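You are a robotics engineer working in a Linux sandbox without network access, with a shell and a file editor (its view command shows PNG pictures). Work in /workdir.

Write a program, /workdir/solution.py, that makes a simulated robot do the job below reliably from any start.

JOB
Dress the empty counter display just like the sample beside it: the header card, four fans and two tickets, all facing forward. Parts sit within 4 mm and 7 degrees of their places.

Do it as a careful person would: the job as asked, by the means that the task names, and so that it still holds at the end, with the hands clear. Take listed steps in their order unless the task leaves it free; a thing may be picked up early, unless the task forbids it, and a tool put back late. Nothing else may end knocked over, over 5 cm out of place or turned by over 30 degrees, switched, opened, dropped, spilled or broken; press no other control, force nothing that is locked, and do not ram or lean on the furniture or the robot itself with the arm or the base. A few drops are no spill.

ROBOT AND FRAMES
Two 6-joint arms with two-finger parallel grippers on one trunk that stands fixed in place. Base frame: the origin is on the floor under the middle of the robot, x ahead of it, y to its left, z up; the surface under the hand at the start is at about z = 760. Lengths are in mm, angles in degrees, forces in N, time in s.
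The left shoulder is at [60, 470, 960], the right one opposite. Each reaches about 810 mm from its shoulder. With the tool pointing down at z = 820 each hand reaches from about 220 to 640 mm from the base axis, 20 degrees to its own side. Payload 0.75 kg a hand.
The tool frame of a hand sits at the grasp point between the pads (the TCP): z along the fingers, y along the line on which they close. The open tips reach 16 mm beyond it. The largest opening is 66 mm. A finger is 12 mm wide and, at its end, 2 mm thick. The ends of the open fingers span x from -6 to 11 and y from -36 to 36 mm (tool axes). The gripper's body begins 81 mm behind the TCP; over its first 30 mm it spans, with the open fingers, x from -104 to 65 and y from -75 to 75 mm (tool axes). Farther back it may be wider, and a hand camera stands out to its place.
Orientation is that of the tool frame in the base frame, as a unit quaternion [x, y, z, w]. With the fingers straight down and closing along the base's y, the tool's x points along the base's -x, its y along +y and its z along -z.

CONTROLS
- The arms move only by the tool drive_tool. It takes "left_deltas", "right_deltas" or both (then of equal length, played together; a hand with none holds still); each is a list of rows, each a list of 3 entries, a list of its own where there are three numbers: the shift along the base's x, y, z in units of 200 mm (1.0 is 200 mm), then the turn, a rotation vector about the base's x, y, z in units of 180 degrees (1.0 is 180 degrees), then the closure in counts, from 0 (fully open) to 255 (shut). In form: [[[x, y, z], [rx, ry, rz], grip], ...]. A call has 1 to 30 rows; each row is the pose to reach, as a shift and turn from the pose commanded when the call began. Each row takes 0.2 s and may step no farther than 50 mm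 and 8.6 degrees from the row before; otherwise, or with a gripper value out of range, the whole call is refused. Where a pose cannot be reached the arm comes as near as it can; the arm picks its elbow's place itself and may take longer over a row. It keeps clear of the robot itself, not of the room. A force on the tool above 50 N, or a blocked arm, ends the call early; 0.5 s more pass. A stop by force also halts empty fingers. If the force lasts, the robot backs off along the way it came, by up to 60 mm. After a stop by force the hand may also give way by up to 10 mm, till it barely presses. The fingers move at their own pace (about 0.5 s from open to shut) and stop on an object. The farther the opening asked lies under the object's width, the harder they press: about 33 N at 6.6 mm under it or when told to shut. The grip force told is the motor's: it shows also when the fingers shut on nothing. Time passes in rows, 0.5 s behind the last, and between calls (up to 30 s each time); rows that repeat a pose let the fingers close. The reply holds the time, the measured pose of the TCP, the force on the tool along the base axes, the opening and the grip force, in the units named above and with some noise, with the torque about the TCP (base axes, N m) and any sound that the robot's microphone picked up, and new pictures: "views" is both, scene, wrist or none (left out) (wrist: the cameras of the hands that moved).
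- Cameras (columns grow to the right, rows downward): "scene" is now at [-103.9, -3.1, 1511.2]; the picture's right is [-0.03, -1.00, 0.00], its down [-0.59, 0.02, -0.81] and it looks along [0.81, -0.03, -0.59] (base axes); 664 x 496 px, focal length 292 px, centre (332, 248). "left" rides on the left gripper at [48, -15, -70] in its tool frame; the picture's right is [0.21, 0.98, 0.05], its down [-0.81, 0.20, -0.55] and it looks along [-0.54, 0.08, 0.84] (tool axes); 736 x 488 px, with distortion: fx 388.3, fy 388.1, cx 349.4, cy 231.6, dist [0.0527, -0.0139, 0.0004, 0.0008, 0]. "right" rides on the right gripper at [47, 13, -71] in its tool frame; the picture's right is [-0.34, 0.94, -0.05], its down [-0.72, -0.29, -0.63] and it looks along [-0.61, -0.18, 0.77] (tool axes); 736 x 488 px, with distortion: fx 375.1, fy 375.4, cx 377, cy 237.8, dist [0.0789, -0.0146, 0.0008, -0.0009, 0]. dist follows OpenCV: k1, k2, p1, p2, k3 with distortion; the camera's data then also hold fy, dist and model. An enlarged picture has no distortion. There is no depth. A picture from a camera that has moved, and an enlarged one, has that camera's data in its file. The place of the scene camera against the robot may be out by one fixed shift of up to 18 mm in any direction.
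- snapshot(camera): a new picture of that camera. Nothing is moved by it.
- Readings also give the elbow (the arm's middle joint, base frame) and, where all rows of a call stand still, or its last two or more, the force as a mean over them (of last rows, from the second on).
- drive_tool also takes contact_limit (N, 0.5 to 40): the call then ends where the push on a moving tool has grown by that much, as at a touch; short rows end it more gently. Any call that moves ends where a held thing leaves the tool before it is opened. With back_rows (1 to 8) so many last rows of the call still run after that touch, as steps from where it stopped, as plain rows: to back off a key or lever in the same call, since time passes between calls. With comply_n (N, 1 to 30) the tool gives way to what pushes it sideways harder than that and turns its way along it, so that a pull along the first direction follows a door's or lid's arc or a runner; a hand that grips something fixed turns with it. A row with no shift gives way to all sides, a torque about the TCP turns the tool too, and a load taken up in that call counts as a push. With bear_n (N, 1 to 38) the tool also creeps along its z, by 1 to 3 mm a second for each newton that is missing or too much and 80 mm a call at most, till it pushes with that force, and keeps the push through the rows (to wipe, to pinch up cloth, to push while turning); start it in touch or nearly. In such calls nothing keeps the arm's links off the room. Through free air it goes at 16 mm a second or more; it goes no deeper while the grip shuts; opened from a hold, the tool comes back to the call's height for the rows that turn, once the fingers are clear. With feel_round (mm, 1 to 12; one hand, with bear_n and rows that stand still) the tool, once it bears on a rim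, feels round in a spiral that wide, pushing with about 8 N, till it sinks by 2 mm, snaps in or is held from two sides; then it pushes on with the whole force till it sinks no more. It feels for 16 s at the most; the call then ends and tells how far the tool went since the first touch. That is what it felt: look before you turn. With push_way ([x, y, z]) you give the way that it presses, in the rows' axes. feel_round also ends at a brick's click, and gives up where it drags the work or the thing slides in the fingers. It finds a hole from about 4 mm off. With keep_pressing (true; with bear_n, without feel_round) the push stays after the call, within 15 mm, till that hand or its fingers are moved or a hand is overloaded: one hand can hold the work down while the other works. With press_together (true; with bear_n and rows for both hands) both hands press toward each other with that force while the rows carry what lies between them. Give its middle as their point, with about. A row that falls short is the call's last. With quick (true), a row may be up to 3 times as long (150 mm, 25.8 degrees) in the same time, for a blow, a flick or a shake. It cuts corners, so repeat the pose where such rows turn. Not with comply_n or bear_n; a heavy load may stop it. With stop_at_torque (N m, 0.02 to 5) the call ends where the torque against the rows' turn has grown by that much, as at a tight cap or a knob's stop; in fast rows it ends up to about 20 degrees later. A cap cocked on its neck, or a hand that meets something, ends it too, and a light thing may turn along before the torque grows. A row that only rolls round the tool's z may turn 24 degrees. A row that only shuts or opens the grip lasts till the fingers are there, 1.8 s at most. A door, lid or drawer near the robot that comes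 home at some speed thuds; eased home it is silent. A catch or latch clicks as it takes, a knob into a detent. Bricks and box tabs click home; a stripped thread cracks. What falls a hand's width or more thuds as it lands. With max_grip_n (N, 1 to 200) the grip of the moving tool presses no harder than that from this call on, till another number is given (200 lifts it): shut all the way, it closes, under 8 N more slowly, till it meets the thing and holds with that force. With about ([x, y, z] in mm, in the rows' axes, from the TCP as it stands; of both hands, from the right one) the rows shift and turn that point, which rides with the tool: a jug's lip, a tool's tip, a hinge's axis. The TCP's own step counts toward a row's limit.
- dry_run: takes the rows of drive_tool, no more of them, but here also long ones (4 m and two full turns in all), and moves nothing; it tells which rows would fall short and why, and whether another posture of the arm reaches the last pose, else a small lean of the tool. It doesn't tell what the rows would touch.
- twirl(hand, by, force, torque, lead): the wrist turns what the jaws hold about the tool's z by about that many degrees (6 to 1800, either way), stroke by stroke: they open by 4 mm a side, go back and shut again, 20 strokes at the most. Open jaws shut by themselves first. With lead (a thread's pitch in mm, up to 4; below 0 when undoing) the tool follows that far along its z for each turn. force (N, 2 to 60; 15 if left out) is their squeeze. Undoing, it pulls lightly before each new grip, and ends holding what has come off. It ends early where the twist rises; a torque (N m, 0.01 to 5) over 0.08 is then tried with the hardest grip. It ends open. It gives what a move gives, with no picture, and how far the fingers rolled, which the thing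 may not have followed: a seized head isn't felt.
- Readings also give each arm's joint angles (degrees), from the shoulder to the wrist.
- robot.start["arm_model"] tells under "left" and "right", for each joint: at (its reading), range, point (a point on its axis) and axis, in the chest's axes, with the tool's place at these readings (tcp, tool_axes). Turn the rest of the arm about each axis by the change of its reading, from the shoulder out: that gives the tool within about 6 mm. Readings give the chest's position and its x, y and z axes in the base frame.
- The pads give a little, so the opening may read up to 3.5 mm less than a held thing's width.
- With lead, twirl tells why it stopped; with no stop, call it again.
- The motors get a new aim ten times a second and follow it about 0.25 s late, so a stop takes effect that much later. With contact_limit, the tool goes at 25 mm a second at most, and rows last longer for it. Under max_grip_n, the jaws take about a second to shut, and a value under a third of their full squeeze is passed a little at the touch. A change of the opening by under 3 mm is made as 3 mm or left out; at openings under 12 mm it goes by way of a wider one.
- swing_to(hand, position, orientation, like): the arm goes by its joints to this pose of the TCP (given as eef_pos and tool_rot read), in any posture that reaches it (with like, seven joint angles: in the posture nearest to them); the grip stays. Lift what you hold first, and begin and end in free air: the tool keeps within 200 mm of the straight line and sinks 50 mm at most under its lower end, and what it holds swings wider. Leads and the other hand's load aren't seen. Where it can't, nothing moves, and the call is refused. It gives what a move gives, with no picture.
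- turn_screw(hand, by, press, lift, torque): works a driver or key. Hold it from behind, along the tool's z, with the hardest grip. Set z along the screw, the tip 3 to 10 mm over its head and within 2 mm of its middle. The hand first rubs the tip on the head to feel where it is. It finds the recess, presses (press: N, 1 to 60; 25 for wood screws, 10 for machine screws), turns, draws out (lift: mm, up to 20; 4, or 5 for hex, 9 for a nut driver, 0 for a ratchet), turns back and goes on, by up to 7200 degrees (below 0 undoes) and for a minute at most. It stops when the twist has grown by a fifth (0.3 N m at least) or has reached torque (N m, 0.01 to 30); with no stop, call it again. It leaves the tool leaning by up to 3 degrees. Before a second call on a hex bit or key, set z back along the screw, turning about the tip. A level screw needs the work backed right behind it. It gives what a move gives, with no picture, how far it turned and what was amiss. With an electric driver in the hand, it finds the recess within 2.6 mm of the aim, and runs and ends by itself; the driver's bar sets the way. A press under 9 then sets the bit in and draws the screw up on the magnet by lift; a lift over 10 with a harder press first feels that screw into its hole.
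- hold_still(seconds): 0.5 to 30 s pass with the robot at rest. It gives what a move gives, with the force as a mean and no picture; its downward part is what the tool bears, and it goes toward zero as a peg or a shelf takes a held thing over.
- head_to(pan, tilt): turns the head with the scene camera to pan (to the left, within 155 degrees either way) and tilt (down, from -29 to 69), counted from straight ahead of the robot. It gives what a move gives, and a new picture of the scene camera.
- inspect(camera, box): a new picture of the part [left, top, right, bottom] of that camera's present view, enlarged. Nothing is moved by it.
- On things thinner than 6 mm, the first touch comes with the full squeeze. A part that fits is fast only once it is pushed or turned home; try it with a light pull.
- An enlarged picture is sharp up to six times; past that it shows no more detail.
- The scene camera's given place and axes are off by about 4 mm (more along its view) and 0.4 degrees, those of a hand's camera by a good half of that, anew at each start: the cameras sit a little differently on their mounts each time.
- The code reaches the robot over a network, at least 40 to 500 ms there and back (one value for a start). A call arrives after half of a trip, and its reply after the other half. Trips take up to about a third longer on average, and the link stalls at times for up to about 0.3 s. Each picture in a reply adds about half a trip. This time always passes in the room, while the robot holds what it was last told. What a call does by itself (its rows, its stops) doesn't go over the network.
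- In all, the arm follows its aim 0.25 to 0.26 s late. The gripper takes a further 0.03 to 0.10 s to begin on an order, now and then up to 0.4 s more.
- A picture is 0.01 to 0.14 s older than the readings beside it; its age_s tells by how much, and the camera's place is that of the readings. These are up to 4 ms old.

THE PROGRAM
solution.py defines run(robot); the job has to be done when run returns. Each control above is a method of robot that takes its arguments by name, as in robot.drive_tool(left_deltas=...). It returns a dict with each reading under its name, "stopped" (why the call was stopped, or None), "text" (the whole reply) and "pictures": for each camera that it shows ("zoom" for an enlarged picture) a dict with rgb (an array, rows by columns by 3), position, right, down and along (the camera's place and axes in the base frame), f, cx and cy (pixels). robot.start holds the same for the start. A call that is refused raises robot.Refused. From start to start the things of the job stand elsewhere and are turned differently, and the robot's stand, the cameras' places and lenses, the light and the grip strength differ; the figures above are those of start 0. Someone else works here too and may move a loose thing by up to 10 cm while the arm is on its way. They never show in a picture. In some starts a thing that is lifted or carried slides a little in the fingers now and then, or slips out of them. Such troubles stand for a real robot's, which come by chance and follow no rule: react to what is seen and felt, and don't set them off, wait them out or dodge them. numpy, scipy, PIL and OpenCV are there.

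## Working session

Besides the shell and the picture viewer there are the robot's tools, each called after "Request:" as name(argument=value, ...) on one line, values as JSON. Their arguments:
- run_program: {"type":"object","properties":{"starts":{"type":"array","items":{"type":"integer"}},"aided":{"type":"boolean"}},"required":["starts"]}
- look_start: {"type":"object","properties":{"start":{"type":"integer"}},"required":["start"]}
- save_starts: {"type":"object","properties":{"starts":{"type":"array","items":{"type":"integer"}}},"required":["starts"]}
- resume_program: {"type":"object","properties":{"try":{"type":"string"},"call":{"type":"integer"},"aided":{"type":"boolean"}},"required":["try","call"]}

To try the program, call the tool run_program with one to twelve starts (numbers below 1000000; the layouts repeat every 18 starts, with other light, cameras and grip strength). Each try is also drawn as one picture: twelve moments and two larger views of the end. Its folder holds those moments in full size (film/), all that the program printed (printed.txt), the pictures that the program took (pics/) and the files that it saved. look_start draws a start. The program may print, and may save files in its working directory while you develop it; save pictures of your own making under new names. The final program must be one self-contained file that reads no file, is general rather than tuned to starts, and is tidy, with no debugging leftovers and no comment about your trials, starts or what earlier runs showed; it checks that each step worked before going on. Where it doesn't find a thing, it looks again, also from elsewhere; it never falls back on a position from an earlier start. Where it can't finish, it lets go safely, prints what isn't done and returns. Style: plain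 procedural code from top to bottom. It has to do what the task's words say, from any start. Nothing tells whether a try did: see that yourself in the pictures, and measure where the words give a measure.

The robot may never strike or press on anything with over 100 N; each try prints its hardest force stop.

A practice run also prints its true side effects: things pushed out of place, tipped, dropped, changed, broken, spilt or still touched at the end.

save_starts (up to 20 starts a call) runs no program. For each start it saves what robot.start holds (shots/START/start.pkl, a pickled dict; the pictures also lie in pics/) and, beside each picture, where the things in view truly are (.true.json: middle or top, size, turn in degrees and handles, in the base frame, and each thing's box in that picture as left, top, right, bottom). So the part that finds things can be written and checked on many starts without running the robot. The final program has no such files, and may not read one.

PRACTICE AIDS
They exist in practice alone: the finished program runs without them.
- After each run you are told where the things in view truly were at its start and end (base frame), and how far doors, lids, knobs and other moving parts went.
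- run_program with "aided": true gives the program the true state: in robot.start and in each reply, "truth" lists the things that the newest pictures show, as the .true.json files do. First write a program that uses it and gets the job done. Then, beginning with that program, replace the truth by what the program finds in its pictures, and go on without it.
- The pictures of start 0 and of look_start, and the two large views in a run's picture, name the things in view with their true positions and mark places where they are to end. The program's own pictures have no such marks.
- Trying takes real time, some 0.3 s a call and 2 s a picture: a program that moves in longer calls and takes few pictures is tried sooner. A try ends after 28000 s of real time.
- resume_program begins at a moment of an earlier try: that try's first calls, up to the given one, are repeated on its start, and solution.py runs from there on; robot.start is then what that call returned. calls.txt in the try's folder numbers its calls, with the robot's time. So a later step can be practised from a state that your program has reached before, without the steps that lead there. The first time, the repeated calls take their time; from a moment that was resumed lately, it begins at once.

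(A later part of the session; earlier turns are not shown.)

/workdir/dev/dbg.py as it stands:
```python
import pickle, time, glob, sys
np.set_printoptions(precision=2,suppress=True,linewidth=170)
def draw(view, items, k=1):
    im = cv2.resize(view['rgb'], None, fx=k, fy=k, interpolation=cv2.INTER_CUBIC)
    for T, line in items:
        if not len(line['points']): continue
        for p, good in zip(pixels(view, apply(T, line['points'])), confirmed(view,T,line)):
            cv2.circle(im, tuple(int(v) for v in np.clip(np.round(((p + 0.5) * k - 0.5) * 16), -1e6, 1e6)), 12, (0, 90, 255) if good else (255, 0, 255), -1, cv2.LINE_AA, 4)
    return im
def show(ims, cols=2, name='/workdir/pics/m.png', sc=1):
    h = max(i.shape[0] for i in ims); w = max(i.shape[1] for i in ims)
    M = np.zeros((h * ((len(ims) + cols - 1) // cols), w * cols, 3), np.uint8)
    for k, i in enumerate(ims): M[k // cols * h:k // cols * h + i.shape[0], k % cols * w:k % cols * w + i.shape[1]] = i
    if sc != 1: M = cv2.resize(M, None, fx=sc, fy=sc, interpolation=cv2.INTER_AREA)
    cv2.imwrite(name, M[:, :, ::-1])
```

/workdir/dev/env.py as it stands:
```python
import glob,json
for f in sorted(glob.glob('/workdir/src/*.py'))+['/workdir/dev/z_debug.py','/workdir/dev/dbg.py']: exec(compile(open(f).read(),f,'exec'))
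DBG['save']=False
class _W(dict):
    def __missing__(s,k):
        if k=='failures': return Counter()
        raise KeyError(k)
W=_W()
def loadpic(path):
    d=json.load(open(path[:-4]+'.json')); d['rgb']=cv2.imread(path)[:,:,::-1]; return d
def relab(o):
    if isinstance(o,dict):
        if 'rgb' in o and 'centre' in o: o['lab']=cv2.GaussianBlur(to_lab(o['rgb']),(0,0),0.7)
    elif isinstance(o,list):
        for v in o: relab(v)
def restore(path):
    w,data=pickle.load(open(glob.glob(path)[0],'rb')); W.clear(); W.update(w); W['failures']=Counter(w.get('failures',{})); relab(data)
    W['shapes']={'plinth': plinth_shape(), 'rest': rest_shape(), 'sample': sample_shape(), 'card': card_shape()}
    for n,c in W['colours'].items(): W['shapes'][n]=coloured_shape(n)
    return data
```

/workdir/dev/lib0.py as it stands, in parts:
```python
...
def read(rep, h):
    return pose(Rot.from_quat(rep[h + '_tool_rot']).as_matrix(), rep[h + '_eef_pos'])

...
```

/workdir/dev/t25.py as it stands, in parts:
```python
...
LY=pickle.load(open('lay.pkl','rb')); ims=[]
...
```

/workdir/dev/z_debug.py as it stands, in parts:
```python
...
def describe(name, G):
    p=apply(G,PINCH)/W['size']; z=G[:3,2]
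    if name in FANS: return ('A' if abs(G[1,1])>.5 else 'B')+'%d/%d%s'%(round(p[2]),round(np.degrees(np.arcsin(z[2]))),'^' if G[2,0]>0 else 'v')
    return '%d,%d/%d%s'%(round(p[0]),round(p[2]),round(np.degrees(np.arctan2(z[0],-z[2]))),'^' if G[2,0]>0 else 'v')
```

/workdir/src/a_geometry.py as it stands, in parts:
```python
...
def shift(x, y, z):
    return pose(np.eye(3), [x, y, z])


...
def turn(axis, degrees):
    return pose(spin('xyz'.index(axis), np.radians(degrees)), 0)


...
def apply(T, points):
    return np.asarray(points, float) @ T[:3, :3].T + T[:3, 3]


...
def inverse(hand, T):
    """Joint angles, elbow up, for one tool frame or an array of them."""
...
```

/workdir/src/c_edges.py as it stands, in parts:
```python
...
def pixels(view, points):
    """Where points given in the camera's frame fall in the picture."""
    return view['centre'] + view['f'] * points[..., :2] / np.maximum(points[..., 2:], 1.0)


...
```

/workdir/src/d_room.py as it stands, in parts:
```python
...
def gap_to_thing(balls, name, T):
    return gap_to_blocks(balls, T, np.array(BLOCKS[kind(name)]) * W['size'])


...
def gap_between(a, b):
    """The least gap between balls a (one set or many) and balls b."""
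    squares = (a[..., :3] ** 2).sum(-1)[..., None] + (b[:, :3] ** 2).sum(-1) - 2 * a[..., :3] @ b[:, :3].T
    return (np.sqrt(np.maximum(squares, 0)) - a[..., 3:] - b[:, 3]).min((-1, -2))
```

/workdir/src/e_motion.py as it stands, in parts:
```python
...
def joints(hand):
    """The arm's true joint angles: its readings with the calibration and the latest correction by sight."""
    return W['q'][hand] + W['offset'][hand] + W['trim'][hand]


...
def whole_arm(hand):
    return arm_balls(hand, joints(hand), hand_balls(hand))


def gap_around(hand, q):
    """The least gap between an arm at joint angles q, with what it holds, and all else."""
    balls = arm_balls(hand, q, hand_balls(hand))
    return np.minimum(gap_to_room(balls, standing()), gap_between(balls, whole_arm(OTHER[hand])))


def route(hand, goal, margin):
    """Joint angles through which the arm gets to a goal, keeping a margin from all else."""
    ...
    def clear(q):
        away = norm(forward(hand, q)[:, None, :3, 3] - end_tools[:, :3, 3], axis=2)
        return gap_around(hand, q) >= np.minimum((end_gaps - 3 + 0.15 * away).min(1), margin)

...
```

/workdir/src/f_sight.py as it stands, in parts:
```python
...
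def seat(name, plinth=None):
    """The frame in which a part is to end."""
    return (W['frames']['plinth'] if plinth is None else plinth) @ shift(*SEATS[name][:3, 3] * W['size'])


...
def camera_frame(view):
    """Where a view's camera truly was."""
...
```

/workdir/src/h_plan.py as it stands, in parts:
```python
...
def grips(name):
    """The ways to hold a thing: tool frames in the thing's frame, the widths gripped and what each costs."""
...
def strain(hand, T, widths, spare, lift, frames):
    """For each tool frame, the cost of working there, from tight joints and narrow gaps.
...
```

View /workdir/pics/m.png

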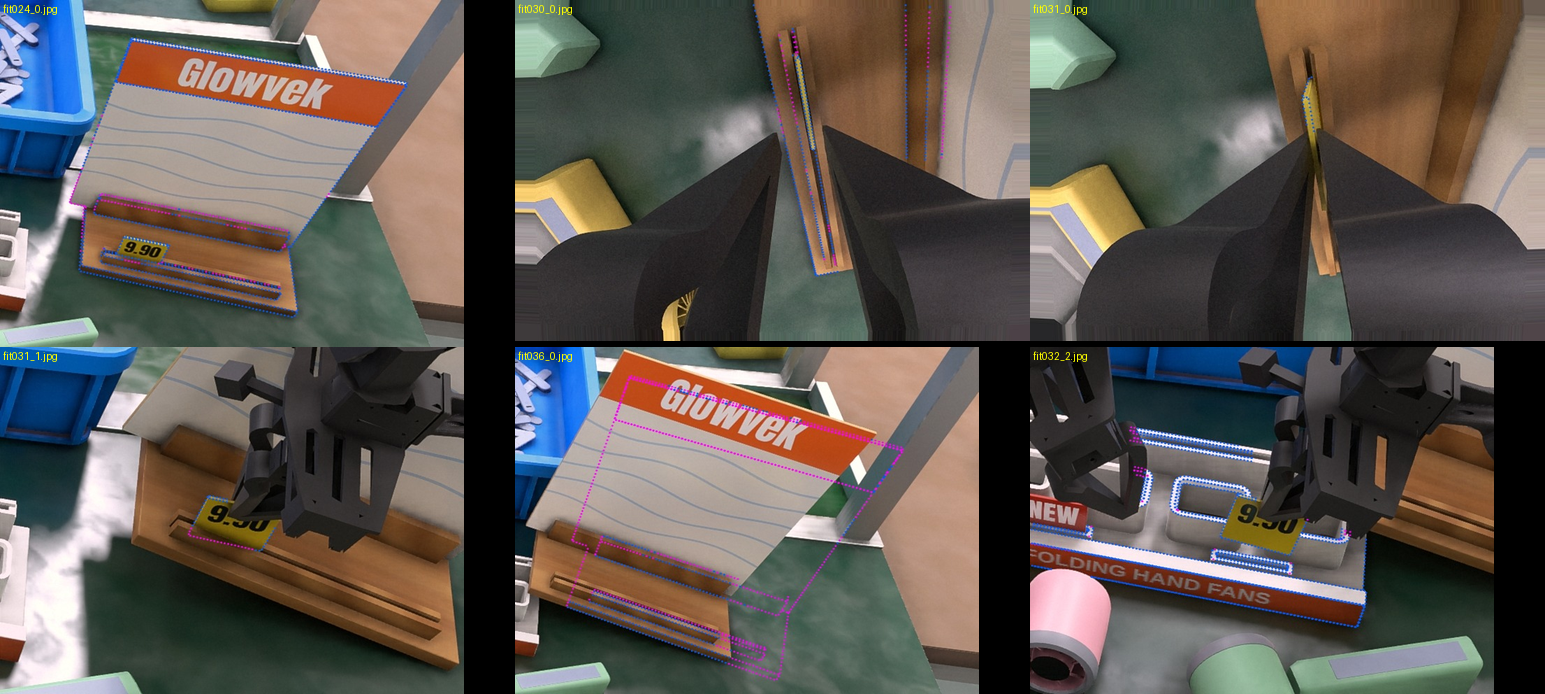

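```bash
cd /workdir/dev && export OMP_NUM_THREADS=1 OPENBLAS_NUM_THREADS=1; cat t25.py; cat > t31.py <<'E'
exec(open('t25.py').read().split("if __name__")[0])
yaw=lambda T: round(np.degrees(np.arctan2(T[1,0],T[0,0])))
for s in range(18):
    W.clear(); W.update(LY[s]); fr=W['frames']; W['reading']={'clock':0}
    o='%2d sz %.3f pl %s %d rest %s %d tx %s | '%(s,W['size'],fr['plinth'][:2,3].round(),yaw(fr['plinth']),fr['rest'][:2,3].round(),yaw(fr['rest']),[round((inv(fr['rest'])@fr[t])[0,3]) for t in TICKETS])
    G,widths,_=grips('card')
    for h in HANDS:
        for a in (0,5,-5,10,-10,15,-15,20,-20,25,-25):
            P=np.array([shift(*apply(g,PINCH))@turn('z',a)@shift(*-apply(g,PINCH))@g for g in G])
            c=strain(h,fr['card']@P,widths,30,LIFT,{k:v for k,v in fr.items() if k not in('card','ticket 1','ticket 2')})
            if c.min()<5: break
        o+=' %s %d %.1f %s'%(h[0],a,c.min(),describe('card',G[c.argmin()])) if np.isfinite(c.min()) else ''
    print(o)
E
python3 t31.py
```

```text
exec(open('env.py').read())
LY=pickle.load(open('lay.pkl','rb')); ims=[]
def top(fr,label):
    im=np.full((190,400,3),255,np.uint8); P=lambda p:np.round(np.c_[220-p[:,1]*.3,250-p[:,0]*.3]).astype(np.int32)
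    for n,T in fr.items():
        for b in BLOCKS[kind(n)]: cv2.polylines(im,[cv2.convexHull(P(apply(T@scaled(W['size']),box(*b))))],True,(200,0,0) if n=='plinth' else (0,0,0))
        if n in FANS+TICKETS: cv2.putText(im,n[-1],tuple(map(int,P(apply(T,[middle(n)]))[0]+[0,16])),0,.4,(0,0,255))
    cv2.putText(im,label,(2,14),0,.5,(0,120,0)); cv2.rectangle(im,(0,0),(399,189),(150,150,150)); return im
if __name__=='__main__':
  for s in range(18):
    W.clear(); W.update(LY[s]); ims.append(top(W['frames'],'%d %.2f'%(s,W['size'])))
  show(ims,3)
 0 sz 0.925 pl [644. 132.] -88 rest [ 593. -177.] -91 tx [46, -46] |  r -5 2.8 98,140/-45v
 1 sz 0.993 pl [469. 183.] -67 rest [542. -84.] -86 tx [50, -50] |  l 0 2.6 -98,212/90v r 0 1.9 98,180/-75^
 2 sz 0.971 pl [494. -72.] -99 rest [ 509. -373.] -99 tx [49, -49] |  r 0 0.0 98,100/-60v
 3 sz 1.061 pl [477. -28.] -103 rest [ 506. -351.] -86 tx [53, -53] |  r 0 2.1 98,140/-45v
 4 sz 0.950 pl [544. -19.] -85 rest [ 592. -287.] -67 tx [48, -48] |  r 25 3.6 -98,180/75v
 5 sz 0.950 pl [587. 196.] -72 rest [591. -99.] -80 tx [47, -47] |  l 5 3.5 -98,212/90v r -15 4.5 98,212/-90v
 6 sz 1.029 pl [516. 167.] -77 rest [ 531. -192.] -77 tx [51, -51] |  l 0 3.0 -98,212/90v r -5 3.2 98,100/-60v
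 7 sz 0.964 pl [607. 150.] -100 rest [ 510. -155.] -98 tx [48, -48] |  l 20 3.5 -98,212/90v r 0 0.2 98,180/-45^
 8 sz 1.068 pl [560. 140.] -93 rest [ 628. -200.] -89 tx [54, -54] |  r -15 3.2 98,212/-90v
 9 sz 1.061 pl [612. -38.] -90 rest [ 624. -331.] -90 tx [53, -53] |  r -20 2.7 98,212/-90^
10 sz 1.011 pl [514. 161.] -88 rest [ 515. -140.] -80 tx [50, -50] |  l 0 0.8 -98,212/90v r -5 1.1 98,212/-90v
11 sz 0.946 pl [518.  -5.] -92 rest [ 522. -283.] -102 tx [47, -47] |  r 0 0.0 98,180/-90^
12 sz 0.975 pl [524.  -4.] -104 rest [ 481. -303.] -88 tx [49, -49] |  r 0 0.1 98,140/-45v
13 sz 1.004 pl [563. -16.] -94 rest [ 528. -312.] -85 tx [50, -50] |  r 0 3.0 50,213/-45^
14 sz 0.957 pl [631. 103.] -115 rest [ 604. -273.] -88 tx [48, -48] |  r -10 3.7 98,140/-60^
15 sz 1.050 pl [535.  99.] -94 rest [ 508. -240.] -89 tx [53, -53] |  l 25 4.8 -98,212/90v r 0 1.8 50,213/-30^
16 sz 0.954 pl [510.  15.] -72 rest [ 514. -281.] -80 tx [48, -48] |  r 0 1.9 98,140/-45v
17 sz 1.014 pl [532. 227.] -89 rest [ 503. -140.] -94 tx [51, -51] |  l 5 4.8 -98,212/90v r 0 0.0 98,100/-75^
```

```bash
cd /workdir && fs=""; for s in 0 1 2 3 4 6; do r=runs/019_start$s; awk -v s=$s '/PICK (ticket|card)/{p=$0} /hold/{if(p){print s, $4, substr(p,20); p=""}}' $r/dbg.txt; done | tee /tmp/picks.txt; python3 - <<'E'
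import cv2,numpy as np
ims=[]
for l in open('/tmp/picks.txt'):
    a=l.split(); n=int(a[1][1:])-1
    im=cv2.imread('/workdir/runs/019_start%s/fit%03d_1.jpg'%(a[0],n)); im=cv2.resize(im,(380,284)); cv2.putText(im,a[0]+' '+' '.join(a[-2:]),(3,18),0,.6,(0,255,255),2); ims.append(im)
while len(ims)%4: ims.append(ims[0]*0)
cv2.imwrite('/workdir/pics/m.png',np.vstack([np.hstack(ims[i:i+4]) for i in range(0,len(ims),4)]))
E
python3 -c "
import json,glob
d=json.load(open(glob.glob('/workdir/shots/1/pics/*scene*.true.json')[0]))
print(json.dumps(d)[:1800])"
```

```text
0 #28 PICK ticket 2 10.3 right 12,32/-50^ -7
0 #44 PICK ticket 1 6.5 right 12,32/-60v 0
1 #20 PICK ticket 2 4.4 left -12,32/50v -7
1 #32 PICK ticket 1 5.6 right 12,32/-60v 0
2 #20 PICK ticket 1 2.3 right 0,32/-40^ -7
2 #32 PICK ticket 2 2.4 right 0,32/-10^ -7
2 #107  PICK card 1.1 right 98,212/-90v 0
2 #141  PICK card 1.3 right 98,140/-90v 0
3 #20 PICK ticket 1 2.2 right 0,32/-40^ -7
3 #32 PICK ticket 2 1.5 right 0,32/-10^ -7
3 #86 PICK card 1.9 right 98,100/-60v 8
4 #20 PICK ticket 1 8.5 right 12,32/-20^ -7
4 #36 PICK ticket 2 6.0 right 0,32/-20^ -14
4 #55 PICK card 9.9 left -98,213/0v -8
6 #20 PICK ticket 1 5.0 right 12,32/-60v 0
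6 #36 PICK ticket 2 5.3 right 12,32/-50v 7
{"time_s": 0.0, "things": [{"name": "display plinth", "centre": [469.0, 183.0, 772.0], "size": [278.0, 110.0, 40.0], "yaw": -67.0, "tilt": 0, "foot_top_z": [752.0, 792.0], "box": [309, 177, 398, 212]}, {"name": "header card", "centre": [582.0, -82.0, 879.0], "size": [238.0, 4.0, 233.0], "yaw": -86.0, "tilt": 1, "foot_top_z": [762.0, 995.0], "box": [404, 121, 518, 202]}, {"name": "display fan", "centre": [430.0, -140.0, 777.0], "size": [56.0, 61.0, 172.0], "yaw": -85.0, "tilt": 87, "foot_top_z": [744.0, 810.0], "box": [422, 219, 485, 248]}, {"name": "display fan", "centre": [331.0, 47.0, 777.0], "size": [56.0, 61.0, 172.0], "yaw": -68.0, "tilt": 87, "foot_top_z": [744.0, 810.0], "box": [352, 224, 415, 251]}, {"name": "display fan", "centre": [279.0, 482.0, 777.0], "size": [56.0, 61.0, 172.0], "yaw": -66.0, "tilt": 87, "foot_top_z": [744.0, 810.0], "box": [211, 197, 269, 222]}, {"name": "display fan", "centre": [307.0, 268.0, 777.0], "size": [56.0, 61.0, 172.0], "yaw": -87.0, "tilt": 87, "foot_top_z": [744.0, 810.0], "box": [280, 212, 338, 241]}, {"name": "shelf ticket", "centre": [507.0, -136.0, 783.0], "size": [45.0, 2.0, 42.0], "yaw": -86.0, "tilt": 0, "foot_top_z": [762.0, 804.0], "box": [447, 204, 466, 214]}, {"name": "shelf ticket", "centre": [501.0, -37.0, 783.0], "size": [45.0, 2.0, 42.0], "yaw": -86.0, "tilt": 0, "foot_top_z": [762.0, 804.0], "box": [415, 197, 432, 207]}, {"name": "card rest", "centre": [542.0, -84.0, 769.0], "size": [218.0, 109.0, 34.0], "yaw": -86.0, "tilt": 0, "foot_top_z": [752.0, 786.0], "box": [401, 183, 474, 223]}, {"name": "trim strip", "centre": [658.0, 236.0, 767.0], "size": [85.0, 14.0, 2.0], "yaw": 125.0, "tilt": 20, "foot_top_z": [760.0, 775.0]}, {"name": "trim strip", "centre": [662.0, 307.0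, 766.0], "size": [85.0, 14.0, 2.0], "yaw"
```

View /workdir/pics/m.png

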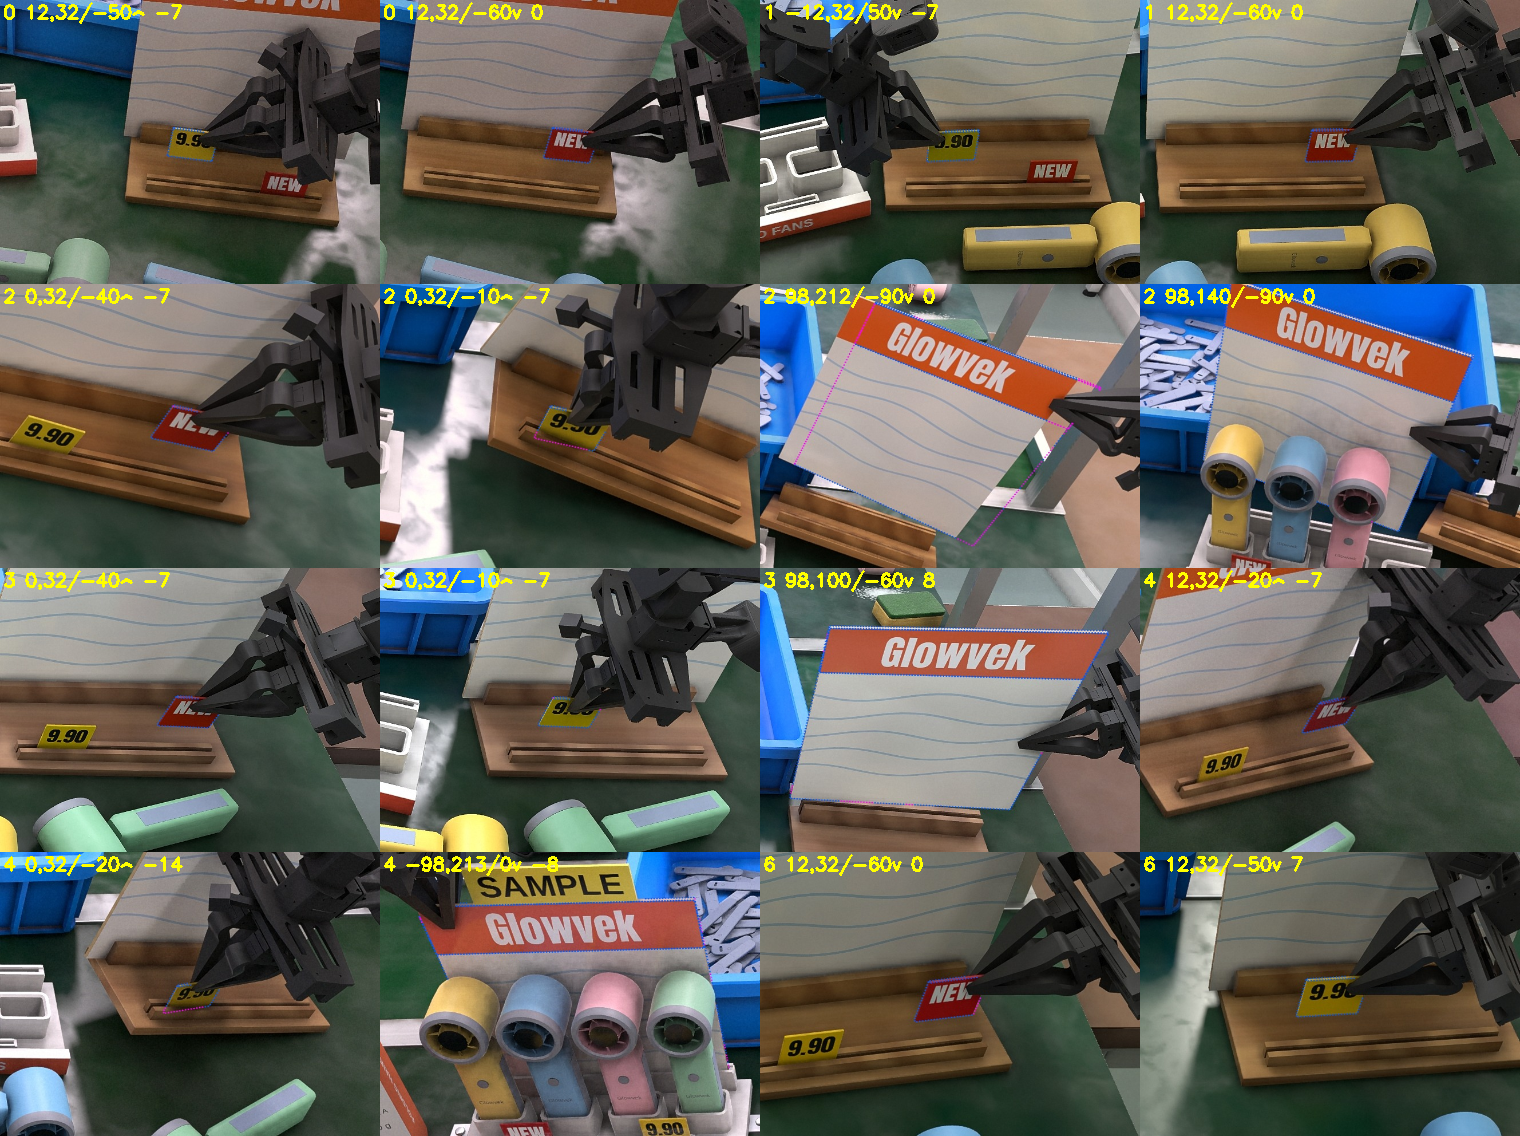

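```bash
cd /workdir/dev && export OMP_NUM_THREADS=1 OPENBLAS_NUM_THREADS=1; cat > t32.py <<'E'
exec(open('env.py').read())
for r in ('019_start1','019_start6'):
    hand=restore(sorted(glob.glob('../runs/%s/k*_watch.pkl'%r))[-1])[0]; name=W['held'][hand]
    T=seat(name)@inv(W['in hand'][hand])@shift(0,0,-STAND_OFF); W['held'][hand]=None; W['frames'][name]=seat(name)
    W['q'][hand]=inverse(hand,T)-W['offset'][hand]-W['trim'][hand]; W['reading'][hand+'_grip_width']+=10
    b=whole_arm(hand); print(hand,name,describe(name,inv(W['in hand'][hand])),{n:round(float(gap_to_thing(b,n,F)),1) for n,F in W['frames'].items()},gap_between(b,whole_arm(OTHER[hand])),gap_around(hand,joints(hand)),np.degrees(joints(hand)))
    for m in (25,12):
        t=time.time()
        try: print(m,len(route(hand,PARK[hand],m)),time.time()-t)
        except Setback as e: print(m,e,time.time()-t)
    print([round(float(gap_around(hand,inverse(hand,shift(0,0,z)@T)))) for z in range(0,200,20)])
E
python3 t32.py; tail -2 ../runs/019_start1/trace.txt | cut -c1-150
```

```text
left fan 2 A100/-10v {'plinth': 59.0, 'sample': 8.8, 'fan 1': 308.4, 'fan 2': 23.5, 'fan 3': 84.6, 'fan 4': 148.7, 'card': 247.8, 'rest': 256.8, 'ticket 1': 59.9, 'ticket 2': 137.6} 192.85975276899092 8.78902816772461 [  -5.14   27.75  132.64 -112.71   71.86  161.93]
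25 the left arm finds no free way 0.6192946434020996
12 2 0.3271505832672119
[9, 9, 9, 15, 28, 40, 52, 54, 62, 73]
left fan 3 A80/-30v {'plinth': 70.9, 'sample': 10.4, 'fan 1': 108.8, 'fan 2': 295.5, 'fan 3': 16.7, 'fan 4': 78.0, 'card': 238.2, 'rest': 273.0, 'ticket 1': 61.1, 'ticket 2': 81.9} 151.6816190911724 10.388568878173828 [-16.29  30.19  99.97 -81.59  50.78 119.64]
25 2 0.05014610290527344
12 2 0.0397334098815918
[10, 8, 8, 11, 22, 34, 51, 69, 89, 108]
544 l step [ 0.17  2.98 -0.54 -0.58  1.47  1.66] miss [-0.01  0.06 -0.01  0.34  0.04 -0.19] mm [1.14 0.29 0.63] w [0.16 2.36 0.6  0.2  0.34 0.16]
547 l step [ 8.58 -3.99  6.56  7.69  3.91  0.95] miss [ 0.01  0.52  0.17  0.19  0.01 -0.62] mm [ 2.24 -0.14  4.06] w [0.16 2.36 0.6  0.2  0.34 0.16]
```

```bash
cd /workdir/dev && export OMP_NUM_THREADS=1 OPENBLAS_NUM_THREADS=1; cat > t33.py <<'E'
exec(open('t25.py').read().split("if __name__")[0])
for s in range(18):
    fr=LY[s]['frames']; S=inv(fr['sample'])
    print(s,fr['sample'][:2,3].round(),round(np.degrees(np.arctan2(fr['sample'][1,0],fr['sample'][0,0]))),[(S@fr[n])[:2,3].round().astype(int).tolist() for n in ['plinth','rest']+FANS],apply(S,[300,0,0])[:2].round())
ims=[]
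for r in (0,1,2,3,4,6):
    restore('../runs/019_start%d/k017_stock.pkl'%r); v=W['wide view']; im=v['rgb'].copy(); T=inv(camera_frame(v))@W['frames']['sample']
    for y in (-200,-250,-300,-350):
        p=pixels(v,apply(T,[(x,y,0) for x in range(-300,1000,50)]))
        for q in p: cv2.circle(im,tuple(map(int,q)),1,(255,0,0) if y%100==0 else (255,255,0),-1)
    ims.append(im[40:300,60:600])
show(ims,3)
E
python3 t33.py
```

```text
0 [733. 428.] -103 [[309, -22], [621, -5], [200, -153], [569, -178], [-45, -162], [378, -208]] [ 512. -329.]
1 [417. 560.] -77 [[379, -34], [655, -22], [600, -132], [395, -212], [-40, -168], [175, -158]] [ 519. -239.]
2 [558. 299.] -95 [[375, -35], [673, 4], [619, -183], [126, -160], [183, -139], [566, -132]] [ 318. -234.]
3 [493. 329.] -88 [[357, -27], [681, -9], [376, -163], [339, -111], [-76, -165], [764, -120]] [ 323. -203.]
4 [505. 362.] -82 [[383, -11], [655, 2], [81, -203], [333, -126], [140, -101], [699, -119]] [ 332. -250.]
5 [575. 508.] -85 [[312, -16], [606, -38], [399, -178], [162, -136], [599, -184], [-48, -144]] [ 482. -319.]
6 [488. 517.] -85 [[351, -5], [710, -24], [335, -150], [597, -181], [564, -196], [-61, -199]] [ 497. -236.]
7 [674. 500.] -103 [[356, 12], [675, -15], [241, -205], [-14, -198], [160, -120], [529, -153]] [ 570. -254.]
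8 [541. 473.] -81 [[332, -33], [678, -19], [-49, -78], [154, -136], [591, -172], [372, -161]] [ 430. -312.]
9 [648. 326.] -91 [[364, -31], [657, -15], [341, -185], [383, -161], [-47, -144], [784, -114]] [ 330. -343.]
10 [475. 559.] -86 [[400, 10], [700, -11], [379, -89], [174, -185], [742, -182], [114, -114]] [ 545. -216.]
11 [561. 379.] -94 [[386, -16], [663, 8], [591, -107], [174, -104], [-57, -188], [365, -167]] [ 396. -234.]
12 [573. 379.] -95 [[386, -13], [688, -28], [763, -221], [341, -165], [410, -135], [-47, -81]] [ 403. -236.]
13 [584. 351.] -95 [[367, 9], [665, -3], [161, -175], [101, -119], [758, -168], [370, -159]] [ 372. -255.]
14 [704. 405.] -97 [[309, -33], [685, -11], [360, -178], [310, -216], [-89, -117], [779, -153]] [ 454. -348.]
15 [565. 446.] -94 [[349, -3], [688, -5], [635, -152], [-61, -190], [153, -192], [363, -181]] [ 465. -230.]
16 [450. 319.] -80 [[310, 9], [602, -37], [99, -186], [573, -152], [603, -161], [128, -193]] [ 290. -201.]
17 [559. 567.] -94 [[341, -1], [709, -3], [360, -141], [302, -134], [619, -158], [93, -117]] [ 585. -216.]
```

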